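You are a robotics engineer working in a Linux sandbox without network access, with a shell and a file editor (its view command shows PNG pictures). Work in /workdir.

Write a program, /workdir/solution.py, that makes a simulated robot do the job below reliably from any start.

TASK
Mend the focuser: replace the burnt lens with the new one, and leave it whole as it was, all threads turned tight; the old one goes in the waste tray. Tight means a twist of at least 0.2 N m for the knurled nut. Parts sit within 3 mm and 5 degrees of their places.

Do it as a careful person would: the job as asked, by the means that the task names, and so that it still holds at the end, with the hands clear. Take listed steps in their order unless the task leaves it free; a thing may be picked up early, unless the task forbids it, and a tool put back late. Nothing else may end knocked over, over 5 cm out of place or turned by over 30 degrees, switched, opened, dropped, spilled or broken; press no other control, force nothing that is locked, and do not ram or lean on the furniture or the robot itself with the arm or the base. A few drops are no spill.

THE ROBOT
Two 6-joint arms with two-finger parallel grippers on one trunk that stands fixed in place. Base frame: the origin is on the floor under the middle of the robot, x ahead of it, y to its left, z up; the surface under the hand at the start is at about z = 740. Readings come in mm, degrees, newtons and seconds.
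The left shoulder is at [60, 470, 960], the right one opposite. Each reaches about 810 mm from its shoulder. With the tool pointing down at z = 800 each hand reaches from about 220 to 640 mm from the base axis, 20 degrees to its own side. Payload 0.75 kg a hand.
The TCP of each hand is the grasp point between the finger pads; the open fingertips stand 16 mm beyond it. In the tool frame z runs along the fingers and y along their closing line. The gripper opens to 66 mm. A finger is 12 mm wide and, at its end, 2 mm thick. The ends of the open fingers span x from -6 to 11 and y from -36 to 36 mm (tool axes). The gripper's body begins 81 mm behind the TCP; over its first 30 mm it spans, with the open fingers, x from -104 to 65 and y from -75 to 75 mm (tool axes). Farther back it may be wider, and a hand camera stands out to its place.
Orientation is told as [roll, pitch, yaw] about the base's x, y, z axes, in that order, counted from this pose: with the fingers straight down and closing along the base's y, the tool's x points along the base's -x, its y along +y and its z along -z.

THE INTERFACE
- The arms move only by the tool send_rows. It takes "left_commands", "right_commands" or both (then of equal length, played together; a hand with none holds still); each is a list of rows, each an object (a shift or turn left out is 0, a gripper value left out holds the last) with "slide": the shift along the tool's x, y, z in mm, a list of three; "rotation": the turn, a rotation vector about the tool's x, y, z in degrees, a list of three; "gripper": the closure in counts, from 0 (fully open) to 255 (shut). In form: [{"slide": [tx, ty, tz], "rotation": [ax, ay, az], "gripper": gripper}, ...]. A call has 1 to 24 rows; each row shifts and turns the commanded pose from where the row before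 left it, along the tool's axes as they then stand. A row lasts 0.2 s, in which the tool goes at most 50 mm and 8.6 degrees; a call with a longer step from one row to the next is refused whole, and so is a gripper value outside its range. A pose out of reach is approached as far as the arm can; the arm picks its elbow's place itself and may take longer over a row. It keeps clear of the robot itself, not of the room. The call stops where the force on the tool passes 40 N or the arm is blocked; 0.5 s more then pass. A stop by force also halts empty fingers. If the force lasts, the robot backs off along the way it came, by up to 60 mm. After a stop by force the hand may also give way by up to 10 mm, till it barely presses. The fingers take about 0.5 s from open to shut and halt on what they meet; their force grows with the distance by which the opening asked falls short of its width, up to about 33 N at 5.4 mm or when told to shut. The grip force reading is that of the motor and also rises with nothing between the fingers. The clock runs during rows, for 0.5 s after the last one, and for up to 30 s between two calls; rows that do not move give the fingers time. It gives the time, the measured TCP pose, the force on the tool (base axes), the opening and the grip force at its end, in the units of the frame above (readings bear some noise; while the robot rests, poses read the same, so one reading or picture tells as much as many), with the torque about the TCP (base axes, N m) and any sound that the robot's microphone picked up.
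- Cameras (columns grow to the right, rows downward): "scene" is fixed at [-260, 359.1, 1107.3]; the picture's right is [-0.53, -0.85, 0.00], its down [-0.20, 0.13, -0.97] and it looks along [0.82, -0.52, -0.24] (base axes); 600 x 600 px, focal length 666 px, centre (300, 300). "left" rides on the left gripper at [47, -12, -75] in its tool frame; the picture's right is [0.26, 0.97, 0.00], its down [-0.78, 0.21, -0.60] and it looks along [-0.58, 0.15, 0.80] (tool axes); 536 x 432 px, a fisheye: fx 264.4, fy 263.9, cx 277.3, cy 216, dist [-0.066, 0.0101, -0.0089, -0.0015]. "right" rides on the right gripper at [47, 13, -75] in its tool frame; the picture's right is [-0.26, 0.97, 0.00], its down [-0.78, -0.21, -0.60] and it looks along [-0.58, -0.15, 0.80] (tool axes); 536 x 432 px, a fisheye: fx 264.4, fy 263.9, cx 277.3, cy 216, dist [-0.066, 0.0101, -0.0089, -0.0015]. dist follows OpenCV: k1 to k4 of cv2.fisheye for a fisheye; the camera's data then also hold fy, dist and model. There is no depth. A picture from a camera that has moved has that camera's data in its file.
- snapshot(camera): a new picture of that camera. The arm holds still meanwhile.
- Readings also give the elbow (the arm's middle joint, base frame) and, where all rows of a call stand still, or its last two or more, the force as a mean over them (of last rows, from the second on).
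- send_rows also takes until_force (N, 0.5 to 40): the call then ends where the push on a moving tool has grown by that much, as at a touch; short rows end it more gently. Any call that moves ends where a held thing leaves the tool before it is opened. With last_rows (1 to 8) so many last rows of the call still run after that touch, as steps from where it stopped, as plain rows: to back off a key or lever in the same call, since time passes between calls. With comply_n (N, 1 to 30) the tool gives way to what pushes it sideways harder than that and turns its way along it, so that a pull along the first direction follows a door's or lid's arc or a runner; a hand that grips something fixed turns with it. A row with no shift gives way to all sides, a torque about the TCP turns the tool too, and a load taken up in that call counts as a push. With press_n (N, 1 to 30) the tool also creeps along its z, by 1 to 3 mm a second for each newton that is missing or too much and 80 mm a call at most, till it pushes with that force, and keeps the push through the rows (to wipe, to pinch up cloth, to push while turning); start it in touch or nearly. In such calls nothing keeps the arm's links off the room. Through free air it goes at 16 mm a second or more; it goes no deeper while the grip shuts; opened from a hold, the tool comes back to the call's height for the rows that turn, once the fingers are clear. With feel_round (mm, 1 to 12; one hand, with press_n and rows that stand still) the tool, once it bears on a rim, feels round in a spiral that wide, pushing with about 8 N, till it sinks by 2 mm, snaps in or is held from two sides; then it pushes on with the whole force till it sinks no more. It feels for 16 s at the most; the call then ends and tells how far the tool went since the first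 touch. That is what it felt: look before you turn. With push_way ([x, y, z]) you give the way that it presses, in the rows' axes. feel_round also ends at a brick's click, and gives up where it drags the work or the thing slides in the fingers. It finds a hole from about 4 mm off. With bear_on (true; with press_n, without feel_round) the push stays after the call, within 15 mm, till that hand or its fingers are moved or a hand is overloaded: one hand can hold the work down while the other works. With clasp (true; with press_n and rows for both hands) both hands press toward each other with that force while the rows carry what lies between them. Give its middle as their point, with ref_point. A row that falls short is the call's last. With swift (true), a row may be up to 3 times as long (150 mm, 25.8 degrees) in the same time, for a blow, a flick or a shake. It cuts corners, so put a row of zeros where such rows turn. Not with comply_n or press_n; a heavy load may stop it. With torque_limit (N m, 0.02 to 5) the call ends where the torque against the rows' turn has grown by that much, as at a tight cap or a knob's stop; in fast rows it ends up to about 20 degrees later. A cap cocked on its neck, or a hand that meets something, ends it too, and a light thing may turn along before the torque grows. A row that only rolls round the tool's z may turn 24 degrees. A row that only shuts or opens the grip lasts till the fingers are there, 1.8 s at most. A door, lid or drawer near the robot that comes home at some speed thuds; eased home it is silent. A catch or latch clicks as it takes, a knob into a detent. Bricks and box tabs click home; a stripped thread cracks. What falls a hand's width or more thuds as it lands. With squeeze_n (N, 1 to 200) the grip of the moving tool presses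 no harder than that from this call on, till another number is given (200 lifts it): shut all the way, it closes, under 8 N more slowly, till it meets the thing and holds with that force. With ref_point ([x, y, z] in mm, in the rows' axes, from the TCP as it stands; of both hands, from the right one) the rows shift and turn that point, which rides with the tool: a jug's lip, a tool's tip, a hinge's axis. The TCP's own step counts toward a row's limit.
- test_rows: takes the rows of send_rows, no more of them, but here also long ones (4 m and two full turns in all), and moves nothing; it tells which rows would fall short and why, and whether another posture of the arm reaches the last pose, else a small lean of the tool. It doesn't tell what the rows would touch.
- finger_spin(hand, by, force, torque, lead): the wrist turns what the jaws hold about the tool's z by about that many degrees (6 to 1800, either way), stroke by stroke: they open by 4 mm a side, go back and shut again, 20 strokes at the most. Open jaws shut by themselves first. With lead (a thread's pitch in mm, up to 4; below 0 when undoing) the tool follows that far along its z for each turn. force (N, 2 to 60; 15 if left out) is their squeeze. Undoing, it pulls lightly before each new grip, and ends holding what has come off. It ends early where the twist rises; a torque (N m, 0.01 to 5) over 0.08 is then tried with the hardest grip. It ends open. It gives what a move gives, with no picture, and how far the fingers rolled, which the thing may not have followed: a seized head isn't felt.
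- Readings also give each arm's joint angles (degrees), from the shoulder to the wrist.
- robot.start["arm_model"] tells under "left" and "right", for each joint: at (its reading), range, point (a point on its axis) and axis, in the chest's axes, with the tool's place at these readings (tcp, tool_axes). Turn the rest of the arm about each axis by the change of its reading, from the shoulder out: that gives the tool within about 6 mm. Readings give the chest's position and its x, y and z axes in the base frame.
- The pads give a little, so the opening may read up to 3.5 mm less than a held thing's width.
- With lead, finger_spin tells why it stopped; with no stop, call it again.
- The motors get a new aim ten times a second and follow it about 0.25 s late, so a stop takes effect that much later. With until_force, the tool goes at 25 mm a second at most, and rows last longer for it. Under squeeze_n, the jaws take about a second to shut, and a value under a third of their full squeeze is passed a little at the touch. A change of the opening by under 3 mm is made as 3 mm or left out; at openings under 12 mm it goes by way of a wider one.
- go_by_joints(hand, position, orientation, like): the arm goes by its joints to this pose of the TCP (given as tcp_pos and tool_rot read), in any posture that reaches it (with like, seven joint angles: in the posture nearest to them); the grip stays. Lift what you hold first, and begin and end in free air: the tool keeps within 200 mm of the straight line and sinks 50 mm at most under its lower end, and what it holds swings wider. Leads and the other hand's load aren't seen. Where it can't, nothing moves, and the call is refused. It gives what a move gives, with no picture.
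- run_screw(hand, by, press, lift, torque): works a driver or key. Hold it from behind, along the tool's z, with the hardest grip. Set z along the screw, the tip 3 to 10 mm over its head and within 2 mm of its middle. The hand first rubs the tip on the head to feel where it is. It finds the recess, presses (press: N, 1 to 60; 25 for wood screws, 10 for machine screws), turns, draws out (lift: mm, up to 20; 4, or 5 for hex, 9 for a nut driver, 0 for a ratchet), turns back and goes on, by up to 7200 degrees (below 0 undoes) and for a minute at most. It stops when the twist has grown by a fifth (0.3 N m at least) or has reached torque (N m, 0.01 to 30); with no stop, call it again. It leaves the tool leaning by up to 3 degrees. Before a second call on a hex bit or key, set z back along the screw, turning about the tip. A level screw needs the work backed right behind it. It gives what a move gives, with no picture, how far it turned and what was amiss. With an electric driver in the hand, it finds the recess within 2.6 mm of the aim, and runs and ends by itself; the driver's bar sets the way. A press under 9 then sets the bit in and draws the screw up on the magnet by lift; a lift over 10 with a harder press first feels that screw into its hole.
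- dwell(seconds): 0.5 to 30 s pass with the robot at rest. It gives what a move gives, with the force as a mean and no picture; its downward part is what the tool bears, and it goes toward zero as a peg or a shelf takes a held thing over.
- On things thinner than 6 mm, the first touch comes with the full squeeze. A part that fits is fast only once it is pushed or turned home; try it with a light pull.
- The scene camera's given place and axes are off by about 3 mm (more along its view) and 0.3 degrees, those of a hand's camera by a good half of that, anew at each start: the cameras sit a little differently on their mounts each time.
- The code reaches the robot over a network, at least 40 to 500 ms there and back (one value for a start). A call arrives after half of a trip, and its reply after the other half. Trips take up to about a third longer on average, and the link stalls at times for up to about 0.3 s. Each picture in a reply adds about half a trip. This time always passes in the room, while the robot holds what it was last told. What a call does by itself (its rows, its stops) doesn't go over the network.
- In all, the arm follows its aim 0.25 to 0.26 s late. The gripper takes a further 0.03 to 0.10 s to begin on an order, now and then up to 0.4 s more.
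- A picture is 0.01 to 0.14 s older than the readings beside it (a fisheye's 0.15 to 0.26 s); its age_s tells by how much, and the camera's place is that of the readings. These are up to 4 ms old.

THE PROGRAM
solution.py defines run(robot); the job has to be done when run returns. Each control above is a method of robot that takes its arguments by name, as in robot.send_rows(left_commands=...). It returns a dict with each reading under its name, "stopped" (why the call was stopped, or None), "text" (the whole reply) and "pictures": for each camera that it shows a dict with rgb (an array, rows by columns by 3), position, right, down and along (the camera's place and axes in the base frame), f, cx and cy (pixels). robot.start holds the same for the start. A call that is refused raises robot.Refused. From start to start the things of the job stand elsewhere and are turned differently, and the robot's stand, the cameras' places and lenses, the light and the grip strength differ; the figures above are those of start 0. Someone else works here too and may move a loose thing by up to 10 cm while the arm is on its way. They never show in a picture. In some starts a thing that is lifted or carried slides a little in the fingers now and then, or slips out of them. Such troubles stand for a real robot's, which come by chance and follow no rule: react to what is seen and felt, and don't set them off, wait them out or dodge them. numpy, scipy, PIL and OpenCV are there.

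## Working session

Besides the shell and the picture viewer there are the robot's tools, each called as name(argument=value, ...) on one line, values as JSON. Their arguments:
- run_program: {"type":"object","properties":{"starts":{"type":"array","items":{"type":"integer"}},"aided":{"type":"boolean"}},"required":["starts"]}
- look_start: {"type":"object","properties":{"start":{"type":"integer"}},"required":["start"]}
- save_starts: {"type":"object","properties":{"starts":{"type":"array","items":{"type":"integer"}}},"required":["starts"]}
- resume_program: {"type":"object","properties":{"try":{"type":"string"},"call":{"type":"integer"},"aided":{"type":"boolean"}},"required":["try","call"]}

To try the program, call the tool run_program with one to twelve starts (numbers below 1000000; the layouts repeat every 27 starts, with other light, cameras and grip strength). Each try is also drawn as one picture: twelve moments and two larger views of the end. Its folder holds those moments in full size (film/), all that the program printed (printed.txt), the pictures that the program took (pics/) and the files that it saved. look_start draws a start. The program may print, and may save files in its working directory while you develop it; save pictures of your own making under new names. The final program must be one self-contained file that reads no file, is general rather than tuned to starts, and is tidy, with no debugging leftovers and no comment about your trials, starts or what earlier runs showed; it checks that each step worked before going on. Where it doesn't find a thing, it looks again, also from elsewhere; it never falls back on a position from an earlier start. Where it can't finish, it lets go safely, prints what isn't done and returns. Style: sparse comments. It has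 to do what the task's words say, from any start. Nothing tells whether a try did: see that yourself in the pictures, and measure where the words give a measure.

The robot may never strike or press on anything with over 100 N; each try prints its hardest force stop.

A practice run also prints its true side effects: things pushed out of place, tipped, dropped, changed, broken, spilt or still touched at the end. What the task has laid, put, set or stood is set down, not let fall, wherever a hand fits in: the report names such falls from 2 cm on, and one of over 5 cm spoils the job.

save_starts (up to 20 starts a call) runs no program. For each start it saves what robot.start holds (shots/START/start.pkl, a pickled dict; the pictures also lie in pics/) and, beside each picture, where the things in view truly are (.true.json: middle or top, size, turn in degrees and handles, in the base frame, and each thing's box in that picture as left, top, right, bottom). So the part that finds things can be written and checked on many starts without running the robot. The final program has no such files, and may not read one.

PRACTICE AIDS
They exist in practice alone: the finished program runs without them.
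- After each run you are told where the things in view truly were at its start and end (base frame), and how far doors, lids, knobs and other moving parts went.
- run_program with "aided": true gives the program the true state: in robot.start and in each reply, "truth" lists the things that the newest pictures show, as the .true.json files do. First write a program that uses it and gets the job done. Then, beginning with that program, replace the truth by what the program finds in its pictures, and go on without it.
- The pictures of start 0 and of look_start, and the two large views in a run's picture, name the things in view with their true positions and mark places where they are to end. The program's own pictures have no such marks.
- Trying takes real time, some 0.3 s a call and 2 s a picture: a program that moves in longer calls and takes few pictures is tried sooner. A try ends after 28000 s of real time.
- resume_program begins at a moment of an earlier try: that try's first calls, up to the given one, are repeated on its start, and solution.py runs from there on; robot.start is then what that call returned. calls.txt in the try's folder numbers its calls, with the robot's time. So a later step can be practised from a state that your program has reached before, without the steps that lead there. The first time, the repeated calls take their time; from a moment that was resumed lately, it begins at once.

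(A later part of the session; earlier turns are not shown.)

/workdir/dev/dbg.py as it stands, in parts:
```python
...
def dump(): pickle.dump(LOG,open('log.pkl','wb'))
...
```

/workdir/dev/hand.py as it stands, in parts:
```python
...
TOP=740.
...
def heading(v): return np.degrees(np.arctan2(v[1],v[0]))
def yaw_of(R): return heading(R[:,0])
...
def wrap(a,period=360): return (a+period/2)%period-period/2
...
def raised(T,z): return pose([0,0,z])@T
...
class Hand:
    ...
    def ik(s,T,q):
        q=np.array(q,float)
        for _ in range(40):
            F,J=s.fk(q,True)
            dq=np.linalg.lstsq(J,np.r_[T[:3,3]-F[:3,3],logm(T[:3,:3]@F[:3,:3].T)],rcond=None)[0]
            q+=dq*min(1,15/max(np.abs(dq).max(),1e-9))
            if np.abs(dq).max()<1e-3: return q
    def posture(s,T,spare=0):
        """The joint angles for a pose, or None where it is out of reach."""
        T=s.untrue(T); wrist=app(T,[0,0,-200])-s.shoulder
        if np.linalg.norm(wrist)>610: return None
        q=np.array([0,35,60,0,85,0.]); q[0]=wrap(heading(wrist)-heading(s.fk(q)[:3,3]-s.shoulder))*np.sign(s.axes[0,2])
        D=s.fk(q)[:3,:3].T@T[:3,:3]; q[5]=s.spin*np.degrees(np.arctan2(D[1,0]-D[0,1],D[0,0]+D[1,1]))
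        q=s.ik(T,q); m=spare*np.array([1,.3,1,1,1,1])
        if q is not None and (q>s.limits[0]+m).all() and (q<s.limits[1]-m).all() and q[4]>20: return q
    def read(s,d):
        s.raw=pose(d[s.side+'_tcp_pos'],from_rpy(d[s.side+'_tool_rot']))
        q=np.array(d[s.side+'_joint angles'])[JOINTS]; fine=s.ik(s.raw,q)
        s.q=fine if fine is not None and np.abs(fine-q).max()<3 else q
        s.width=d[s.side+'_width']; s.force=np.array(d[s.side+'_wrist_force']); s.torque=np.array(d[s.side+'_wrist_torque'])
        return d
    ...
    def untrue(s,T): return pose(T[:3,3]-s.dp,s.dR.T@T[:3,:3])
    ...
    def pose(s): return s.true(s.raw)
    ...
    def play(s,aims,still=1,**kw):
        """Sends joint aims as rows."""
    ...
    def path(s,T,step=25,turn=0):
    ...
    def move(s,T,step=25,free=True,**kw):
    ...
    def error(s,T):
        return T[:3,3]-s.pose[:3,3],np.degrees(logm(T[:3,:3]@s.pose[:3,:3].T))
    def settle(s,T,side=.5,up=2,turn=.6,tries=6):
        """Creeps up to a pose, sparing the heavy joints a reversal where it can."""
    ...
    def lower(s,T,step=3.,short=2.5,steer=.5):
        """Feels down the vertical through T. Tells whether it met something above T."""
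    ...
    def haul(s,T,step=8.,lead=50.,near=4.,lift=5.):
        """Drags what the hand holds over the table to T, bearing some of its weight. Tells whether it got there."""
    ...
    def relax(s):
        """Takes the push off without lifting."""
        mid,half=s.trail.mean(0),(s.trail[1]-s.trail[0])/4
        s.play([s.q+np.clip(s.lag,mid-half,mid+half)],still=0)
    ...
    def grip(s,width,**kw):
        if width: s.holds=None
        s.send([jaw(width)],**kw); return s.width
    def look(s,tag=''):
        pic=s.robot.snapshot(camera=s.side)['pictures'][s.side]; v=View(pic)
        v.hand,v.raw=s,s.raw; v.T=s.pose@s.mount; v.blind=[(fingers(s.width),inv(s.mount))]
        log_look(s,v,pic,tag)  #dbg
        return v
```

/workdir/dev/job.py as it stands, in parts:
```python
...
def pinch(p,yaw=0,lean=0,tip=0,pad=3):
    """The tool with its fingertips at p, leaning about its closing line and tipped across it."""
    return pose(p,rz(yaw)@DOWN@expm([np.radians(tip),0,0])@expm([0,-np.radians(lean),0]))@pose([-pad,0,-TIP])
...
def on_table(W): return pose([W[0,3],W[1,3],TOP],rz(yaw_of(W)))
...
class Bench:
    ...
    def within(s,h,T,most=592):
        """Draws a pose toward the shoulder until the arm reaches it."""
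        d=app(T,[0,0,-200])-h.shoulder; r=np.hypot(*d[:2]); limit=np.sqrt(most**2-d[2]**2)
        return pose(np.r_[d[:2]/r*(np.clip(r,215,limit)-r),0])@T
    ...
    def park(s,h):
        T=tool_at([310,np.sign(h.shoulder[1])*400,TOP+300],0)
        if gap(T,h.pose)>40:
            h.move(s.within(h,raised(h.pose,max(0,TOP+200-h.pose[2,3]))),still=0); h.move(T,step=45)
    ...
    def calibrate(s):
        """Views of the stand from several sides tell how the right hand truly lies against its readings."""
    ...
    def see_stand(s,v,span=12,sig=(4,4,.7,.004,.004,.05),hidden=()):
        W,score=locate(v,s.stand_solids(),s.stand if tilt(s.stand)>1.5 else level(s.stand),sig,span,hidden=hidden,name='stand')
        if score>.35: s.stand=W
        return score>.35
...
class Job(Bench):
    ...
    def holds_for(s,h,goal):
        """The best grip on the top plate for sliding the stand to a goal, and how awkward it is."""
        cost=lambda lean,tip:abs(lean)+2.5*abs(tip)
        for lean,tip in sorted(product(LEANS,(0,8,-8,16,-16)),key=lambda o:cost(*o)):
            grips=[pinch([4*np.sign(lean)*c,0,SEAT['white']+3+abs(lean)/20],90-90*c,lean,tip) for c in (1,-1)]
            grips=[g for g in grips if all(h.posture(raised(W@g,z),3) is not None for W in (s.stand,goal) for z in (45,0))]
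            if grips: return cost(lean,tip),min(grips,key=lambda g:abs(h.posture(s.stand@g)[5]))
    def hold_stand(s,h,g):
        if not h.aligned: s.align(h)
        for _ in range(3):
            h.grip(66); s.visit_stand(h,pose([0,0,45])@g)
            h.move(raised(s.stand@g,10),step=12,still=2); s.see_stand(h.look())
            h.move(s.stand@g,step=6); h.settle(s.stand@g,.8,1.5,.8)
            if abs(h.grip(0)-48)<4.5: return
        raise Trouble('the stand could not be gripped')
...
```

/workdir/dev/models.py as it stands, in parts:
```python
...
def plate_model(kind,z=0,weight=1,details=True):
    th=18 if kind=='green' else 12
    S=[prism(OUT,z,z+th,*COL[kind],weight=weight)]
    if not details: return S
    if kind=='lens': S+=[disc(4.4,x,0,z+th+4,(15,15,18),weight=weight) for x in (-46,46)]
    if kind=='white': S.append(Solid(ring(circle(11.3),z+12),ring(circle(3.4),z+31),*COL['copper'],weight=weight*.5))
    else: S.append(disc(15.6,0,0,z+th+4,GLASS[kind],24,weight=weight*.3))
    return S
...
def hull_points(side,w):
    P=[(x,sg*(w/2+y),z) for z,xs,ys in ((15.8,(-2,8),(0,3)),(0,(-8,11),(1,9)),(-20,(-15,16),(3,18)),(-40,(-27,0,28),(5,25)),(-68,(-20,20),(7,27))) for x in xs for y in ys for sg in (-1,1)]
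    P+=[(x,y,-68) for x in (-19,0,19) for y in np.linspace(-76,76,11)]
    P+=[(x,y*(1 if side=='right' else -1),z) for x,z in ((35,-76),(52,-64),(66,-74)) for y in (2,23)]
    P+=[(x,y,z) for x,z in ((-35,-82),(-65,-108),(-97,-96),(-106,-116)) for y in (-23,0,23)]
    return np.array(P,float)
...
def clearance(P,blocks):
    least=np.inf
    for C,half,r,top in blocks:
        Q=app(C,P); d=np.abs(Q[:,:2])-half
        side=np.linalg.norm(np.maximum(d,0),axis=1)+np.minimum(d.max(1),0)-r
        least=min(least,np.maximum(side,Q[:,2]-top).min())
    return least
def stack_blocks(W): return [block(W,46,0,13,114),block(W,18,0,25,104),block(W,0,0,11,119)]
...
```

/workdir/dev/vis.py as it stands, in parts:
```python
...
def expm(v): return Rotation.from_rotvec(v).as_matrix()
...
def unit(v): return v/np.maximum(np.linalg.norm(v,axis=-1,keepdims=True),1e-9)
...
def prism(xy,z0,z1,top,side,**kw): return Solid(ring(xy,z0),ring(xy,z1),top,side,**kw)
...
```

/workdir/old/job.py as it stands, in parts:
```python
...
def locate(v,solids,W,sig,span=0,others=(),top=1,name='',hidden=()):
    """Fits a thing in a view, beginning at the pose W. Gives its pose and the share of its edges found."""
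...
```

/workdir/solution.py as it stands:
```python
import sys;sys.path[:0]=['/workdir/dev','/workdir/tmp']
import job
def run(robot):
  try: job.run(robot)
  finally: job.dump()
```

View /workdir/tmp/a.png

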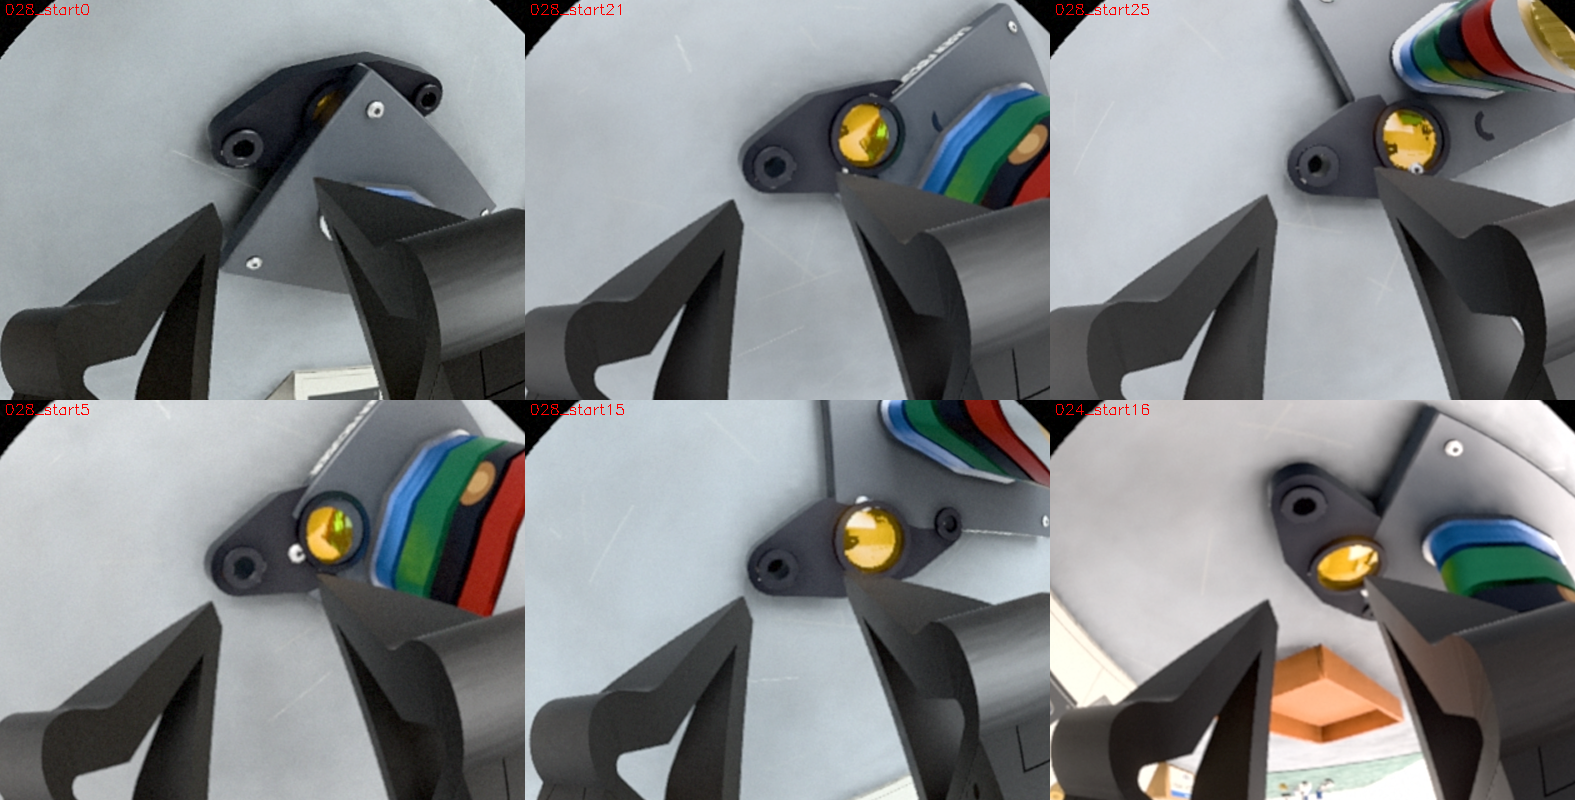

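```bash
cd /workdir; for r in 025 026 023 020; do d=$(ls -d runs/${r}_* | head -1); echo "#### $r"; sed -n 2,40p $d/solution.py | cut -c1-220; for d in runs/${r}_*; do echo "== $d"; cut -c1-150 $d/printed.txt | head -22; done; done
```

```text
#### 025
from common import *
def run(robot):
  try:
    j,h,W=begin(robot); j.wedged=True
    W=boss_grip(j,h,W); u=unit((W[:3,3]-j.stand[:3,3])*[1,1,0]+W[:3,0]*[40,40,0]); P=h.pose; R=P[:3,:3]
    for far in (25,40,55,70,70,70):
        if h.width<8: break
        v=(R.T@u*far).tolist()
        d=h.send([dict(slide=v),dict(slide=[-a for a in v]),{},{}],swift=True)
        print(far,h.pose[:3,3]-P[:3,3],h.force,h.width,*rel())
        if h.width<8: break
        h.move(raised(P,-2),step=5,free=False)
    h.look(); h.relax(); h.move(raised(h.pose,3),free=False); h.grip(32); h.move(raised(h.pose,50),still=2); h.look()
    print('after',*rel())
  finally: dump()
== runs/025_start0
begin S [530, -252, 805] -89 5 L [ 77. -39.] [740, 764] 46 10
grasp (180, 8, 0) (np.float64(9.237877249549074), np.float64(12.752486996279696))
met True [-3.23 -1.76  0.83] grip 21.6 S [533, -249, 805] -88 5 L [ 78. -39.] [740, 763] 47 9
25 [0.2 0.3 0.1] [-2.3  0.8 -0.1] 21.6 S [533, -248, 805] -88 5 L [ 78. -39.] [740, 763] 47 8
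40 [1.4 1.4 0.3] [-8.6 -1.8  7.5] 21.3 S [534, -247, 805] -88 5 L [ 78. -39.] [740, 763] 47 9
55 [ -0.1 -11.9   0.4] [-9.3 -7.8 -0.6] 21.3 S [533, -261, 805] -88 5 L [ 77. -39.] [740, 763] 46 9
70 [  5.5 -12.7   0. ] [-8.7 -9.3  3.3] 21.6 S [535, -262, 805] -86 5 L [ 77. -39.] [740, 763] 46 9
70 [ -1.  -18.    0.2] [ -9.5 -11.1   4.5] 21.3 S [533, -268, 805] -88 5 L [ 77. -40.] [740, 763] 46 9
70 [  2.8 -17.6  -0.5] [-10.   -9.9   6.3] 21.6 S [534, -269, 805] -88 5 L [ 78. -39.] [740, 763] 47 9
after S [535, -264, 805] -87 5 L [ 78. -40.] [740, 764] 47 10
== runs/025_start21
begin S [535, -231, 800] -74 3 L [ 53. -57.] [740, 769] -30 6
grasp (0, -8, 0) (np.float64(6.754238702024149), np.float64(19.143359911512988))
met True [-4.13 -0.4   2.97] grip 22.1 S [537, -230, 801] -75 4 L [ 54. -57.] [739, 768] -29 6
25 [-4.  -1.1 -0.7] [-5.6 -2.9  2.8] 21.9 S [535, -233, 801] -77 3 L [ 55. -57.] [739, 767] -28 6
40 [-2.3 -7.7 -3.3] [-13.2  -9.1   8.3] 21.6 S [531, -238, 802] -74 3 L [ 54. -56.] [739, 764] -29 4
55 [ 0.2 -8.9 -2.3] [-10.9  -9.5   5.1] 21.6 S [533, -238, 801] -74 3 L [ 55. -56.] [739, 765] -28 5
70 [  0.1 -11.3  -1.8] [ -9.9 -10.5   6. ] 21.3 S [532, -240, 801] -74 3 L [ 55. -56.] [739, 765] -28 5
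70 [ -1.4 -16.3  -5. ] [ 8.  -1.6 -5.6] 0.0 S [520, -256, 800] -80 4 L [ 56. -58.] [739, 770] -28 7
after S [520, -255, 800] -80 4 L [ 56. -58.] [739, 770] -28 7
#### 026
from common import *
def run(robot):
  try:
    j,h,W=begin(robot); j.wedged=True; g=j.left
    goal=(480,-70,-65) if j.stand[1,3]>-150 else (385,-185,-70) if j.stand[1,3]>-240 else (310,-210,-70)
    W=shift(j,h,W,pose([*goal[:2],740],rz(goal[2])))
    h.move(tool_at([380,-440,960],20)); left_hold(j)
    W=boss_grip(j,h,W); u=unit((W[:3,3]-j.stand[:3,3])*[1,1,0]+W[:3,0]*[40,40,0]); P=h.pose; C=h.command.copy(); Q=g.command.copy()
    def go(d,up,back):
        g.play([g.ik(pose(-u*back)@Q,g.q)],still=0); r=h.play([h.ik(pose(u*d+[0,0,up])@C,h.q)],still=2); g.read(r)
        print(d,up,h.pose[:3,3]-P[:3,3],h.force,g.force,h.width,*rel()); return r['stopped'] or h.width<8
    for a in [(10,-2,5),(20,-2,10),(30,-2,15),(40,-2,20),(50,-2,25),(60,-2,30),(60,4,30),(60,8,30),(60,12,30),(70,12,30),(80,12,30),(90,12,30)]:
        if go(*a): break
    h.look(); h.relax(); g.relax(); h.move(raised(h.pose,3),free=False); h.grip(32); h.move(raised(h.pose,50),still=2); h.look(); g.grip(66)
    print('after',*rel())
  finally: dump()
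== runs/026_start0
begin S [530, -252, 805] -89 5 L [ 77. -39.] [740, 764] 46 10
held 0 47.3 S [530, -252, 805] -89 5 L [ 77. -39.] [740, 764] 47 10
haul True (array([-0.08, -0.55, -1.  ]), array([0.11, 1.68, 0.83])) [14.4  2.1 -0.1] S [316, -207, 805] -70 7 L [ 79. -37.] [738, 768] 46 10
True [ 314.35 -211.09  749.36] -71.27809173600573 S [318, -208, 805] -70 5 L [ 77. -39.] [740, 764] 46 10
left (40, 0, 1)
left 47.3 S [319, -208, 805] -70 5 L [ 78. -40.] [740, 764] 47 10
grasp (180, 8, 0) (np.float64(9.05292716268415), np.float64(13.044208725778944))
met True [-0.98 -0.68 -7.88] grip 0.0 S [320, -207, 805] -70 5 L [ 77. -40.] [740, 763] 46 9
10 -2 [ 2.2 -7.  -0.1] [1.4 0.9 2.3] [ 2.4 -0.3  5.9] 0.0 S [321, -204, 805] -70 5 L [ 78. -39.] [740, 764] 47 10
after S [321, -204, 805] -70 5 L [ 77. -40.] [740, 764] 47 10
== runs/026_start21
begin S [535, -231, 800] -74 3 L [ 53. -57.] [740, 769] -30 6
held 0 47.5 S [535, -231, 800] -74 3 L [ 53. -57.] [740, 769] -29 6
haul True (array([ 0.3 , -0.24, -1.7 ]), array([0.52, 1.7 , 1.06])) [14.5 -0.4 -0.7] S [393, -185, 801] -70 3 L [ 58. -55.] [739, 772] -29 8
True [ 390.99 -186.77  742.87] -71.14264895591384 S [396, -186, 799] -70 3 L [ 56. -58.] [740, 769] -29 6
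left (50, 0, 1)
left 47.5 S [396, -186, 799] -71 3 L [ 56. -56.] [740, 769] -29 6
grasp (0, -8, 0) (np.float64(6.832739534226539), np.float64(20.09580828196691))
met True [-1.24 -1.61  2.66] grip 22.4 S [401, -182, 801] -70 4 L [ 56. -58.] [739, 768] -29 6
10 -2 [-0.4  0.  -0.4] [4.8 8.9 5.9] [ 11.2 -18.6  -0.4] 22.4 S [400, -181, 801] -70 3 L [ 57. -58.] [739, 767] -29 5
20 -2 [-2.2 -1.8  1.8] [ 7.8 21.   3.6] [ 11.  -21.2  -6.1] 22.7 S [397, -181, 801] -70 3 L [ 59. -58.] [739, 769] -28 6
30 -2 [-4.3 -3.3  3.4] [ 6.6 31.6  2.2] [ 10.9 -27.8  -8.4] 23.0 S [394, -181, 801] -69 3 L [ 59. -58.] [740, 770] -29 7
40 -2 [-8.  -4.8  4.2] [ 3.   3.1 -4.2] [-0.2 -1.2 -3.5] 23.2 S [389, -183, 802] -70 4 L [ 61. -55.] [739, 772] -29 8
after S [389, -186, 799] -71 3 L [ 57. -58.] [740, 769] -29 6
#### 023
from common import *
def run(robot):
  try:
    j,h,W=begin(robot); j.wedged=True
    hold_stand(j,h,0); S=j.stand; P=h.pose; sg=np.sign(app(inv(S),W[:3,3])[0]); pivot=on_table(S)@pose([-85*sg,0,0])
    def at(a,d=0): return pose(-S[:3,0]*[1,1,0]*sg*d)@pivot@pose(R=expm([0,-sg*np.radians(a),0]))@inv(pivot)@P
    def go(a,d,extra):
        q=h.ik(h.untrue(raised(at(a,d),extra)),h.q); r=h.play([q+h.trail[0]*[0,1,0,0,0,0]],still=2)
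        print(a,d,extra,h.error(at(a,d))[0],h.force,h.width,*rel()); return r['stopped'] or h.width<40
    for a,d,e in [(0,0,3),(2,0,6),(4,0,8),(7,0,9),(10,0,9),(13,0,9),(16,0,9),(16,10,9),(16,20,9),(16,35,9),(16,50,9),(16,65,9),(12,65,8),(8,65,6),(4,65,3),(0,65,0),(-3,65,0)]:
        if go(a,d,e): break
        if a==16 and d in(0,65): robot.snapshot(camera='scene'); h.look()
    h.relax(); h.grip(66); h.move(raised(h.pose,50),step=10,still=3); h.look(); print('after',*rel())
  finally: dump()
== runs/023_start0
begin S [530, -252, 805] -89 5 L [ 77. -39.] [740, 764] 46 10
held 0 47.3 S [530, -252, 805] -89 5 L [ 77. -39.] [740, 764] 47 10
0 0 3 [ 0.5 -0.  -0.2] [ -4.8  -1.8 -12.5] 47.3 S [530, -252, 805] -89 5 L [ 77. -40.] [740, 764] 46 10
2 0 6 [2.01 3.11 2.27] [ -7.6  -5.9 -15.6] 47.3 S [528, -251, 805] -90 5 L [ 78. -39.] [740, 764] 47 10
4 0 8 [2.51 4.89 4.4 ] [-10.2  -6.8 -17.8] 47.3 S [527, -250, 805] -90 5 L [ 77. -38.] [740, 764] 47 10
7 0 9 [4.82 1.37 5.93] [-12.3  -7.2 -25.6] 47.3 S [525, -240, 806] -89 5 L [ 76. -39.] [740, 765] 46 10
10 0 9 [4.64 0.52 6.72] [-13.5  -8.6 -27.3] 47.5 S [525, -232, 808] -90 4 L [ 76. -39.] [739, 765] 47 9
13 0 9 [  0.05  -1.9  -13.23] [-3.2 -1.2  0.7] 0.0 S [525, -226, 805] -90 5 L [ 78. -40.] [740, 764] 47 10
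after S [498, -231, 805] -97 5 L [ 78. -40.] [740, 764] 46 10
== runs/023_start17
begin S [517, -183, 797] -23 0 L [86. 29.] [739, 761] -45 5
held 0 47.6 S [516, -183, 797] -23 0 L [87. 29.] [739, 762] -45 5
0 0 3 [ 0.8 -0.1 -0.1] [ 2.   1.8 -3.1] 47.6 S [515, -183, 797] -24 0 L [87. 31.] [739, 762] -45 5
2 0 6 [-1.36  1.55  2.88] [ 8.2  3.5 -3.6] 47.6 S [514, -183, 797] -24 0 L [87. 31.] [739, 762] -45 5
4 0 8 [-3.32  3.25  5.63] [18.   7.1 -5.2] 47.6 S [513, -183, 797] -24 0 L [88. 31.] [739, 762] -46 5
7 0 9 [-5.92  6.02  9.25] [22.6 11.2 -6.1] 47.6 S [511, -184, 797] -24 0 L [88. 31.] [739, 762] -46 5
10 0 9 [-7.    9.57 13.14] [23.9 10.9 -6.7] 47.6 S [508, -185, 797] -26 0 L [88. 32.] [739, 762] -45 5
13 0 9 [-8.85 12.49 16.51] [24.1  7.7 -6.6] 47.6 S [505, -186, 797] -26 0 L [88. 31.] [739, 762] -46 5
16 0 9 [-9.55 14.99 19.53] [24.1  7.9 -7.2] 47.6 S [501, -186, 797] -27 0 L [88. 32.] [739, 762] -46 5
16 10 9 [-9.48 15.68 19.53] [21.7  6.7 -6.8] 47.6 S [492, -183, 797] -27 0 L [88. 32.] [739, 762] -46 5
16 20 9 [-12.2   17.07  19.73] [26.9  8.5 -6.3] 47.6 S [486, -180, 797] -27 0 L [89. 31.] [739, 760] -46 4
16 35 9 [-11.99  16.02  19.73] [24.8  8.1 -8.6] 47.6 S [472, -173, 797] -27 0 L [89. 31.] [739, 760] -47 4
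16 50 9 [-11.37  15.56  19.83] [23.8  7.7 -9.1] 47.6 S [458, -166, 797] -27 0 L [89. 31.] [739, 760] -47 4
16 65 9 [-11.06  14.4   19.83] [ 22.6   8.2 -10. ] 47.6 S [444, -159, 797] -27 0 L [89. 31.] [739, 760] -46 4
12 65 8 [ 2.12  8.12 14.82] [  6.3   1.  -16.8] 47.6 S [438, -156, 797] -25 0 L [88. 31.] [739, 760] -46 4
8 65 6 [9.01 2.67 4.52] [ -7.5  -7.  -23.2] 47.6 S [437, -154, 797] -23 0 L [89. 31.] [739, 760] -46 4
4 65 3 [ -0.12  -1.14 -15.97] [1.9 1.5 1. ] 0.0 S [438, -154, 797] -23 0 L [88. 32.] [739, 760] -46 4
after S [438, -154, 797] -23 0 L [88. 32.] [739, 760] -46 4
== runs/023_start21
begin S [535, -231, 800] -74 3 L [ 53. -57.] [740, 769] -30 6
held 0 47.5 S [535, -231, 800] -74 3 L [ 53. -57.] [740, 769] -29 6
0 0 3 [ 0.3 -0.3 -0.6] [ -9.4  -4.4 -21.7] 47.5 S [535, -231, 800] -74 3 L [ 53. -57.] [740, 769] -29 6
2 0 6 [1.17 2.94 1.28] [-10.5  -5.4 -24.8] 47.5 S [534, -230, 800] -74 2 L [ 54. -57.] [740, 769] -29 6
4 0 8 [3.11 1.97 2.92] [-10.8  -5.2 -25. ] 47.5 S [530, -226, 800] -75 3 L [ 55. -57.] [740, 769] -29 6
7 0 9 [  0.27  -2.73 -16.59] [-2.  -0.3  1.4] 0.0 S [531, -226, 800] -75 3 L [ 54. -57.] [740, 769] -29 6
after S [531, -225, 799] -75 3 L [ 55. -57.] [740, 769] -29 6
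== runs/023_start25
begin S [408, -119, 799] -63 3 L [67. 35.] [739, 767] -11 6
held 0 47.4 S [407, -119, 799] -63 3 L [68. 36.] [739, 767] -10 6
0 0 3 [ 1.7 -0.7  0.1] [  0.9   2.5 -11.5] 47.4 S [406, -118, 799] -62 3 L [68. 35.] [739, 767] -10 6
2 0 6 [4.69 4.97 1.57] [ -6.5  -6.7 -20.5] 47.4 S [401, -121, 799] -62 2 L [69. 36.] [739, 767] -10 6
4 0 8 [6.14 6.23 3.4 ] [ -9.4  -8.5 -21.7] 47.6 S [397, -120, 799] -62 2 L [70. 35.] [739, 768] -10 6
7 0 9 [6.73 7.07 4.69] [ -8.3 -10.1 -25.9] 47.6 S [393, -117, 800] -62 1 L [69. 34.] [739, 768] -10 6
10 0 9 [6.34 6.17 5.97] [ -7.2  -9.3 -25.8] 47.6 S [389, -111, 801] -62 0 L [69. 34.] [740, 767] -9 5
13 0 9 [  0.98  -0.18 -15.09] [0.7 1.7 1.6] 0.0 S [391, -106, 799] -61 2 L [70. 36.] [738, 767] -9 6
after S [391, -106, 799] -61 3 L [70. 37.] [739, 767] -9 6
#### 020
from common import *
def run(robot):
  try:
    j,h,W=begin(robot); h.move(tool_at([420,-420,960],20)); left_hold(j); g=j.left
    W=boss_grip(j,h,W,0); h.look()
    P=h.pose; Q=g.pose; trim=h.lag.copy(); u=unit(W[:3,0]*[1,1,0])
    for d,up in ((10,0),(20,0),(30,0),(40,0),(50,0),(60,0),(60,10),(60,20),(60,30),(70,30),(90,30)):
        g.play([g.ik(g.untrue(pose(-u*min(d,60)*.25+[0,0,up])@Q),g.q)],still=0,free=False)
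        r=h.play([h.ik(h.untrue(pose(u*d)@P),h.q)+trim],still=1,free=False); g.read(r)
        print(d,up,h.pose[:3,3]-P[:3,3],h.force,g.force,h.width,*rel())
        if h.width<5 or r['stopped']: break
    h.look(); h.relax(); h.grip(36); h.move(raised(h.pose,70),still=2); g.relax(); g.grip(66); h.look()
  finally: dump()
== runs/020_start16
calibrated [-0.35  0.69 -2.54 -0.23  0.07] [  -0.    425.42 -104.95  739.88] [-0.07  0.23] -11.40424542382958 2.8
calibrated [-0.28  0.46 -2.61 -0.23  0.08] [   0.01  426.25 -104.73  740.  ] [-0.  0.] -11.47788633310061 2.9
lean 50 [ 0.75 -0.15 -0.64] [-0.63  0.13 -0.77]
align 0.8 [ 0.01 -1.04  4.49] [-0.03 -0.91  0.46]
align 0.73 [ 0.02 -1.26  3.93] [ 0.15 -1.01  0.35]
left 47.4 S [427.0, -105.0, 797.0] -12.0 0 L [91. 30.] 749.0 -47.0 3
grasp (0, 0, -10) (np.float64(12.089165133119657), np.float64(9.636944955626781))
   ! 22 ['stopped in row 6 (right hand): the force on the tool passed its limit at 41 N (the readings are from after the stop); the commanded pose is 
met True [ -2.43   0.24 -12.9 ] grip 0.0 S [426.0, -105.0, 797.0] -11.0 0 L [91. 29.] 749.0 -49.0 3
10 0 [ 4.8 -7.5 -0.1] [ 2.7  2.5 -0.2] [  9.9 -19.3  -5.8] 0.0 S [426.0, -105.0, 797.0] -12.0 0 L [91. 31.] 750.0 -48.0 3
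== runs/020_start25
calibrated [ 2.6   0.92 -4.78  0.08  0.01] [   0.    412.95 -123.35  740.93] [ 0.65 -2.16] -63.49302255691323 19.5
lean 35 [ 0.29 -0.5  -0.81] [-0.34  0.74 -0.58]
align 0.79 [ 2.82 -4.96 -1.27] [ 0.66 -1.93 -2.49]
align 0.79 [ 2.35 -5.86 -1.25] [ 0.6  -1.8  -2.62]
left 47.6 S [408.0, -119.0, 799.0] -63.0 3 L [67. 35.] 753.0 -10.0 6
grasp (0, 0, 10) (np.float64(5.0), np.float64(18.380840305535784))
met True [-0.52 -0.61 -0.83] grip 17.7 S [396.0, -123.0, 800.0] -62.0 4 L [75. 46.] 752.0 -6.0 8
   ! 41 ['stopped in row 2 (right hand): the held thing left the tool; the commanded pose is now the measured one']
10 0 [ 1.2 -2.5  4.6] [-5.8 -4.6  0.2] [-4.7  5.4 -1.6] 0.0 S [394.0, -123.0, 800.0] -61.0 3 L [76. 47.] 753.0 -7.0 7
   ! 44 ['stopped in row 1 (right hand): the force on the tool passed its limit at 82 N (the readings are from after the stop); the commanded pose is 
```

```bash
cd /workdir; cp tmp/common.py old/common_old.py; cat > tmp/common.py <<'E'
from job import *
def tr(name): return [t for t in LAST['d']['truth'] if t['name']==name and 'centre' in t]
def rel():
    S,L=tr('service stand'),tr('lens')
    if not S or not L: return 'S %s L %s'%(S and S[0]['centre'],L and L[0]['centre'])
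    S,L=S[0],L[0]; W=pose(S['centre'],rz(S['yaw']))
    return 'S %d,%d y%d z%d t%d L %s y%d top%d t%d'%(*S['centre'][:2],S['yaw'],S['centre'][2]-797,S['tilt'],app(inv(W),L['centre'])[:2].round().astype(int),wrap(L['yaw']-S['yaw'],180),L['foot_top_z'][1]-740,L['tilt'])
def I(v): return np.round(v).astype(int)
def begin(robot):
    j=Job(robot); h=j.right
    T={t['name']:t for t in robot.start['truth'] if 'centre' in t}
    P=lambda n:pose(T[n]['centre'][:2]+[740],rz(T[n]['yaw']))
    j.stand=P('service stand'); j.tray=P('waste tray'); c=np.array(T['service stand']['centre'])
    j.park(j.left); j.calibrate()
    j.off=(app(j.stand,[0,0,57])-c)*[1,1,0]
    print('begin',rel())
    return j,h
def lens_truth(j):
    L=tr('lens')[0]; c=np.array(tr('service stand')[0]['centre']); u=rz(L['yaw'])[:,0]; u=u*np.sign(u@(np.array(L['centre'])-c))
    return pose(np.array(L['centre'])+j.off-[0,0,8],expm(np.cross([0,0,1],unit((c-L['centre'])*[1,1,0]))*np.radians(L['tilt']))@rz(heading(u)))
ARM=np.array([(x,y,z) for x in (-35,35) for y in (-35,35) for z in (-110,-150,-190)],float)
def apart(a,A,wa,b,B,wb):
    P,Q=app(A,np.vstack([hull_points(a.side,wa),ARM])),app(B,np.vstack([hull_points(b.side,wb),ARM]))
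    return np.linalg.norm(P[:,None]-Q,axis=2).min()
def left_grip(j,W):
    h=j.left; opts=[]
    for lean,tip,c in product(range(-50,51,10),range(-20,21,10),(1,-1)):
        g=pinch([4*np.sign(lean)*c,0,SEAT['white']+3+abs(lean)/20],90-90*c,lean,tip); G=W@g
        q=h.posture(G)
        if q is None or h.posture(raised(G,45)) is None: continue
        opts.append((abs(lean)+abs(tip)*2.5+abs(q[5])*.1,(lean,tip,c),g))
    return min(opts,key=lambda o:o[0]) if opts else None
def left_hold(j):
    _,o,g=left_grip(j,j.stand); j.hold_stand(j.left,g); print('left',o,j.left.width,rel())
def shift(j,goal):
    h=j.right; j.hold_stand(h,j.holds_for(h,goal)[1]); held=inv(h.pose)@j.stand
    ok=h.haul(goal@inv(on_table(j.stand))@h.pose); h.relax(); h.relax(); j.stand=h.pose@held; h.grip(66); h.move(raised(h.pose,50),step=10,still=2)
    j.see_stand(h.look(),20,(10,10,2,.02,.02,.1)); print('haul',ok,rel())
GOALS={0:(310,-210,-70),21:(385,-185,-70),5:(470,-70,-65),17:(420,-130,-45),15:(330,-210,-75),1:(310,-215,-60),3:(440,-100,-25)}
START={(530,-252):0,(525,-254):1,(493,-136):3,(545,-122):5,(465,-44):9,(496,-287):15,(427,-105):16,(517,-183):17,(535,-231):21,(408,-119):25}
def layout(robot):
    c=[t for t in robot.start['truth'] if t['name']=='service stand'][0]['centre']
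    return START[min(START,key=lambda k:np.hypot(k[0]-c[0],k[1]-c[1]))]
def see_lens(j,h,W,sig=8):
    hid=[([prism(box(87,62),0,18,DARK,DARK)],j.stand)]
    return locate(h.look(),plate_model('lens'),W,[sig,sig,3,.1,.1,.1],sig*2,name='lens',hidden=hid)[0]
def go(j,h,T,high=TOP+170):
    here=h.pose
    if here[2,3]<high-5: h.move(j.within(h,raised(here,high-here[2,3])),still=0)
    h.move(j.within(h,raised(T,max(0,high-T[2,3]))),step=40,still=0); h.move(T,still=2)
def tab_grip(j,h,W,x=38):
    def grasp(W,c,lean,tip):
        p=app(W,[x,0,2]); p[2]=max(p[2]-2,TOP+1.5)
        return pinch(p,yaw_of(W)+90-90*c,lean*c,tip)
    def cost(o):
        G=grasp(W,*o); room=clearance(app(G,hull_points('right',48)),stack_blocks(j.stand)); q=h.posture(G,3)
        if q is None or h.posture(raised(G,45)) is None: return 1e3,0,0
        far=apart(h,G,48,j.left,j.left.pose,48)
        return abs(o[1])*.3+abs(o[2])+max(0,30-room)*2+max(0,70-far)*2+abs(q[5])*.05,room,far
    o=min(product((1,-1),range(-40,41,10),(0,-8,8)),key=cost); print('grasp',o,I(cost(o)))
    h.grip(48); go(j,h,raised(grasp(W,*o),45)); W=see_lens(j,h,W)
    h.move(raised(grasp(W,*o),20),step=8,still=2); W=see_lens(j,h,W,4)
    G=grasp(W,*o); h.settle(raised(G,18),1,4,1); m=h.lower(G); print('met',m,h.error(G)[0],'grip',h.grip(0),rel())
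    return W
def setup(robot):
    j,h=begin(robot); n=layout(robot)
    if n in GOALS: shift(j,pose([*GOALS[n][:2],TOP],rz(GOALS[n][2])))
    left_hold(j)
    return j,h,j.left
E
cat > solution.py <<'E'
import sys;sys.path[:0]=['/workdir/dev','/workdir/tmp']
from common import *
def run(robot):
  try:
    j,h,g=setup(robot); W=tab_grip(j,h,lens_truth(j)); h.look()
    L=inv(h.pose)@W; lag=np.clip(h.lag,*h.trail); z=h.pose[2,3]
    for k in range(8):
        sg=(-1)**k; P=h.pose; W=on_table(P@L); pull=0 if k<2 else 12
        for a in (8,16,24,32,40):
            R=W@pose(R=rz(sg*a))@inv(W); T=pose(app(R,P[:3,3])+W[:3,0]*pull,rz(sg*a*.6)@P[:3,:3]); T[2,3]=z
            q=h.ik(h.untrue(T),h.q)
            if q is None: break
            d=h.play([q+lag],still=0); g.read(d)
            if d['stopped'] or h.width<8 or np.linalg.norm(h.force)>30: break
        print(k,a,I(W[:3,:3].T@(h.pose[:3,3]-P[:3,3])),I(W[:3,:3].T@h.force),h.torque[2],I(W[:3,:3].T@g.force),h.width,g.width,rel(),d['stopped'] or '')
        if h.width<8: break
    h.look(); h.relax(); g.relax(); h.grip(48); h.move(raised(h.pose,50),still=2); h.look(); g.grip(66)
    print('after',rel())
  finally: dump()
E
```

```text
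(no output)
```

run_program(starts=[25,9,16,21], aided=true)

```text
start 25: the program ran to its end; ended at 71 s after 52 calls; force stops 0; side effects: none; picture: runs/034_start25/film.png
truly, at the start (base frame, mm): service stand middle [408.0, -119.0, 799.0], turned -63.0 degrees; collimator middle [409.0, -118.0, 768.0], turned -63.0 degrees; spacer block middle [408.0, -119.0, 787.0], turned -63.0 degrees; lens middle [470.0, -163.0, 753.0], turned -74.0 degrees; cover glass middle [407.0, -119.0, 822.0], turned -63.0 degrees; nozzle plate middle [406.0, -120.0, 846.0], turned -63.0 degrees; knurled nut middle [385.0, -79.0, 849.0], turned -63.0 degrees; knurled nut middle [427.0, -161.0, 849.0], turned -63.0 degrees; burnt lens middle [407.0, -119.0, 806.0], turned -63.0 degrees; waste tray top [458.0, 160.0, 744.0], turned -59.0 degrees; waste tray middle [458.0, 160.0, 755.0], turned -59.0 degrees; cylinder barrel middle [245.0, 390.0, 765.0], turned -81.0 degrees
truly, at the end (base frame, mm): service stand middle [408.0, -114.0, 799.0], turned -57.0 degrees; collimator middle [409.0, -113.0, 769.0], turned -57.0 degrees; spacer block middle [408.0, -114.0, 788.0], turned -57.0 degrees; lens middle [481.0, -153.0, 753.0], turned -64.0 degrees; cover glass middle [407.0, -114.0, 822.0], turned -57.0 degrees; nozzle plate middle [406.0, -115.0, 846.0], turned -57.0 degrees; knurled nut middle [380.0, -77.0, 849.0], turned -57.0 degrees; knurled nut middle [431.0, -154.0, 849.0], turned -57.0 degrees; burnt lens middle [407.0, -114.0, 806.0], turned -57.0 degrees; waste tray middle [458.0, 160.0, 755.0], turned -59.0 degrees; leaflet middle [795.0, -28.0, 873.0], turned -87.0 degrees
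begin S 408,-119 y-63 z2 t3 L [67 35] y-11 top27 t6
left (30, 0, 1) 47.4 S 408,-119 y-63 z2 t3 L [68 35] y-10 top27 t6
grasp (1, -20, 0) [10 34 72]
met False [ 0.02  0.07 -0.59] grip 29.4 S 404,-121 y-61 z5 t2 L [70 39] y-8 top23 t6
0 8 [ 6  6 -1] [-1  1 -1] 0.02 [-3 -1 -3] 0.0 48.3 S 408,-116 y-58 z3 t4 L [72 41] y-8 top28 t7 stopped in row 1 (right hand): the held thing left the tool; the commanded pose is now the measured one
after S 408,-114 y-57 z2 t3 L [72 40] y-7 top27 t6

start 9: the program ran to its end; ended at 70 s after 47 calls; force stops 0; side effects: none; picture: runs/034_start9/film.png
truly, at the start (base frame, mm): service stand middle [465.0, -44.0, 797.0], turned -138.0 degrees; collimator middle [465.0, -44.0, 766.0], turned -138.0 degrees; spacer block middle [465.0, -44.0, 785.0], turned -138.0 degrees; lens middle [383.0, -102.0, 751.0], turned -96.0 degrees; cover glass middle [466.0, -44.0, 820.0], turned -138.0 degrees; nozzle plate middle [466.0, -44.0, 844.0], turned -138.0 degrees; knurled nut middle [500.0, -13.0, 847.0], turned -138.0 degrees; knurled nut middle [432.0, -75.0, 848.0], turned -138.0 degrees; burnt lens middle [466.0, -44.0, 804.0], turned -138.0 degrees; waste tray top [501.0, 202.0, 744.0], turned -20.0 degrees; waste tray middle [501.0, 202.0, 755.0], turned -20.0 degrees
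truly, at the end (base frame, mm): service stand middle [503.0, -23.0, 798.0], turned -139.0 degrees; collimator middle [502.0, -24.0, 768.0], turned -139.0 degrees; spacer block middle [502.0, -24.0, 787.0], turned -139.0 degrees; lens middle [413.0, -81.0, 750.0], turned -105.0 degrees; cover glass middle [503.0, -23.0, 822.0], turned -139.0 degrees; nozzle plate middle [503.0, -23.0, 845.0], turned -139.0 degrees; knurled nut middle [538.0, 8.0, 848.0], turned -139.0 degrees; knurled nut middle [469.0, -53.0, 849.0], turned -139.0 degrees; burnt lens middle [503.0, -23.0, 806.0], turned -139.0 degrees; waste tray top [501.0, 202.0, 744.0], turned -20.0 degrees; waste tray middle [501.0, 202.0, 755.0], turned -20.0 degrees; leaflet middle [816.0, 33.0, 873.0], turned -89.0 degrees
begin S 465,-44 y-138 z0 t0 L [100 -12] y42 top23 t5
left (0, -20, 1) 50.5 S 469,-42 y-138 z0 t0 L [100 -12] y41 top23 t5
grasp (1, -20, 0) [12 30 74]
met False [-0.19 -0.72 -0.72] grip 25.8 S 485,-35 y-140 z3 t2 L [105 -19] y34 top23 t7
0 8 [2 3 0] [2 2 6] 0.02 [-8 -5  6] 0.0 38.3 S 492,-29 y-142 z3 t2 L [106 -17] y34 top23 t7 stopped in row 1 (right hand): the held thing left the tool; the commanded pose is now the measured one
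after S 502,-23 y-139 z1 t1 L [105 -15] y34 top22 t6

start 16: the program crashed; ended at 59 s after 34 calls; force stops 0; side effects: lh nozzle is still touched; picture: runs/034_start16/film.png
truly, at the start (base frame, mm): service stand middle [427.0, -105.0, 797.0], turned -12.0 degrees; collimator middle [427.0, -105.0, 766.0], turned -12.0 degrees; spacer block middle [427.0, -105.0, 785.0], turned -12.0 degrees; lens middle [522.0, -95.0, 749.0], turned -58.0 degrees; cover glass middle [427.0, -105.0, 820.0], turned -12.0 degrees; nozzle plate middle [427.0, -105.0, 843.0], turned -12.0 degrees; knurled nut middle [382.0, -96.0, 847.0], turned -12.0 degrees; knurled nut middle [472.0, -114.0, 847.0], turned -12.0 degrees; burnt lens middle [427.0, -105.0, 804.0], turned -12.0 degrees; waste tray top [521.0, 115.0, 744.0], turned 125.0 degrees; waste tray middle [521.0, 115.0, 755.0], turned 125.0 degrees; cylinder barrel middle [245.0, 390.0, 765.0], turned -81.0 degrees
truly, at the end (base frame, mm): service stand middle [426.0, -105.0, 797.0], turned -12.0 degrees; collimator middle [426.0, -105.0, 766.0], turned -12.0 degrees; spacer block middle [426.0, -105.0, 785.0], turned -12.0 degrees; lens middle [521.0, -94.0, 749.0], turned -60.0 degrees; cover glass middle [426.0, -105.0, 820.0], turned -12.0 degrees; nozzle plate middle [426.0, -105.0, 843.0], turned -12.0 degrees; knurled nut middle [381.0, -96.0, 847.0], turned -12.0 degrees; knurled nut middle [471.0, -115.0, 847.0], turned -12.0 degrees; burnt lens middle [426.0, -105.0, 804.0], turned -12.0 degrees; waste tray top [521.0, 115.0, 744.0], turned 125.0 degrees; waste tray middle [521.0, 115.0, 755.0], turned 125.0 degrees; leaflet middle [794.0, -49.0, 873.0], turned -88.0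 degrees
begin S 427,-105 y-12 z0 t0 L [91 30] y-46 top19 t3
left (40, 0, 1) 47.4 S 427,-105 y-12 z0 t0 L [90 29] y-47 top20 t3
grasp (1, -20, 0) [10 31 72]
Traceback (most recent call last):
  File "solution.py", line 5, in run
    j,h,g=setup(robot); W=tab_grip(j,h,lens_truth(j)); h.look()
                          ~~~~~~~~^^^^^^^^^^^^^^^^^^^
  File "/workdir/tmp/common.py", line 62, in tab_grip
    h.move(raised(grasp(W,*o),20),step=8,still=2); W=see_lens(j,h,W,4)
    ~~~~~~^^^^^^^^^^^^^^^^^^^^^^^^^^^^^^^^^^^^^^^
  File "/workdir/dev/hand.py", line 109, in move
    if qs is None: raise Trouble('a place is out of reach')
                   ^^^^^^^^^^^^^^^^^^^^^^^^^^^^^^^^^^^^^^^^
hand.Trouble: a place is out of reach

start 21: the program ran to its end; ended at 108 s after 96 calls; force stops 0; side effects: none; picture: runs/034_start21/film.png
truly, at the start (base frame, mm): service stand middle [535.0, -231.0, 800.0], turned -74.0 degrees; collimator middle [533.0, -231.0, 769.0], turned -74.0 degrees; spacer block middle [534.0, -231.0, 788.0], turned -74.0 degrees; lens middle [495.0, -298.0, 754.0], turned -104.0 degrees; cover glass middle [536.0, -230.0, 823.0], turned -74.0 degrees; nozzle plate middle [538.0, -230.0, 846.0], turned -74.0 degrees; knurled nut middle [525.0, -186.0, 850.0], turned -74.0 degrees; knurled nut middle [551.0, -274.0, 850.0], turned -74.0 degrees; burnt lens middle [535.0, -230.0, 807.0], turned -74.0 degrees; waste tray top [505.0, -17.0, 744.0], turned 167.0 degrees; waste tray middle [505.0, -17.0, 755.0], turned 167.0 degrees; cylinder barrel middle [295.0, 240.0, 765.0], turned -81.0 degrees; leaflet middle [770.0, -58.0, 873.0], turned -93.0 degrees
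truly, at the end (base frame, mm): service stand middle [405.0, -179.0, 799.0], turned -73.0 degrees; collimator middle [404.0, -179.0, 769.0], turned -73.0 degrees; spacer block middle [405.0, -179.0, 787.0], turned -73.0 degrees; lens middle [368.0, -252.0, 754.0], turned -101.0 degrees; cover glass middle [406.0, -179.0, 822.0], turned -73.0 degrees; nozzle plate middle [407.0, -178.0, 846.0], turned -73.0 degrees; knurled nut middle [394.0, -134.0, 849.0], turned -73.0 degrees; knurled nut middle [421.0, -222.0, 849.0], turned -73.0 degrees; burnt lens middle [406.0, -179.0, 806.0], turned -73.0 degrees; waste tray middle [505.0, -17.0, 755.0], turned 167.0 degrees; leaflet middle [770.0, -58.0, 873.0], turned -93.0 degrees
begin S 535,-231 y-74 z3 t3 L [ 53 -57] y-30 top29 t6
haul True S 396,-186 y-70 z2 t3 L [ 56 -58] y-29 top29 t6
left (50, 0, 1) 47.5 S 396,-186 y-70 z2 t3 L [ 56 -58] y-29 top29 t6
grasp (1, -20, 0) [ 9 47 75]
met False [-0.09 -0.41 -0.79] grip 36.2 S 401,-184 y-70 z3 t4 L [ 57 -59] y-29 top30 t7
0 40 [-2 22 -6] [ 18 -14   5] -0.56 [-3  0  3] 31.6 47.5 S 409,-180 y-67 z4 t4 L [ 57 -58] y-28 top30 t7 
1 40 [  1 -23  -1] [12 10  0] 0.23 [-7  3  4] 23.2 47.8 S 406,-179 y-72 z3 t4 L [ 58 -59] y-29 top30 t7 
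2 8 [12  5  3] [ 2  0 -1] -0.06 [-4 -7  2] 0.0 47.8 S 405,-180 y-72 z3 t4 L [ 57 -58] y-29 top30 t7 stopped in row 1 (right hand): the held thing left the tool; the commanded pose is now the measured one
after S 405,-179 y-73 z2 t3 L [ 59 -57] y-28 top29 t6
```

```bash
cd /workdir; cat >> tmp/common.py <<'E'
def stand_truth():
    S=tr('service stand')[0]; c=np.array(S['centre']); pts=[(57,c)]
    for name,z in (('collimator',26),('spacer block',45),('burnt lens',64),('cover glass',80),('nozzle plate',103.5)):
        pts+=[(z,np.array(t['centre'])) for t in tr(name)]
    N=[np.array(t['centre']) for t in tr('knurled nut')]
    if len(N)==2: pts+=[(107,(N[0]+N[1])/2)]*2
    A=np.array([[1,z] for z,_ in pts]); o,zax=np.linalg.lstsq(A,np.array([p for _,p in pts]),rcond=None)[0]
    zax[2]=np.sqrt(1-zax[0]**2-zax[1]**2); o[2]=c[2]-57*zax[2]
    return pose(o,expm(np.cross([0,0,1],zax))@rz(S['yaw']))
def rel():
    if not tr('service stand') or not tr('lens'): return '?'
    S=stand_truth(); L=tr('lens')[0]; p=app(inv(S),L['centre'])-[0,0,8]; t=-np.degrees(S[2,:2])
    return 'S%d,%d y%d z%d t%s L%s y%d top%d t%d'%(*S[:2,3].round(),yaw_of(S),round(S[2,3]-740),str(I(-t)).replace('  ',' '),str(I(p)).replace('  ',' '),wrap(L['yaw']-yaw_of(S),180),L['foot_top_z'][1]-740,L['tilt'])
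def poke(j,h,p,way=None,width=0,room=10):
    best=None
    for yaw,lean,tip in product(range(0,360,15) if way is None else (way,way+180),(0,-10,10,-20,20,-30,30),(0,-10,10,-20,20)):
        G=pinch(p,yaw,lean,tip); cost=abs(lean)+abs(tip)*1.2
        if best and cost>=best[0]: continue
        if clearance(app(G,hull_points(h.side,width)),stack_blocks(j.stand))<room or apart(h,G,width,j.left,j.left.pose,48)<60: continue
        q=h.posture(G,3)
        if q is None or h.posture(raised(G,40)) is None: continue
        cost+=abs(q[5])*.05
        if not best or cost<best[0]: best=cost,G,(yaw,lean,tip)
    return best
def push(h,F,gain=.35,most=4,**kw):
    """One step toward pushing on the world with F."""
    e=np.array(F,float)+h.force; e=np.where(np.isnan(e),0,e)*gain; e*=min(1,most/max(np.linalg.norm(e),1e-6))
    q=h.ik(pose(e)@h.command,h.q)
    return h.play([q],**kw)
def peak(d): 
    import re
    return 'STOP'+''.join(re.findall(r'limit at (\d+)',d['stopped'])) if d['stopped'] else ''
E
cat > solution.py <<'E'
import sys;sys.path[:0]=['/workdir/dev','/workdir/tmp']
from common import *
nan=np.nan
def run(robot):
  try:
    j,h,g=setup(robot)
    def press(a,f,n=8):
        out=''
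        for i in range(n):
            d=push(a,[nan,nan,-f],still=0); h.read(d); g.read(d); out+=peak(d)
        print(a.side,f,'R',I(h.force),'L',I(g.force),g.width,rel(),out)
    press(g,15); press(g,28)
    W=lens_truth(j); G=poke(j,h,app(W,[33,0,12]))[1]
    h.grip(0); go(j,h,raised(G,40)); W=see_lens(j,h,W); G=poke(j,h,app(W,[31,0,12]))[1]; h.move(raised(G,10),step=8); h.settle(raised(G,7),1,3,1)
    for f in (8,16,26,26): press(h,f,5)
    press(g,28,4); press(h,26,4); press(g,5,4); press(h,26,4)
    h.look(); h.move(raised(h.pose,50),still=2); print('lifted',rel()); g.relax(); g.grip(66); h.look()
    print('after',rel())
  finally: dump()
E
```

```text
(no output)
```

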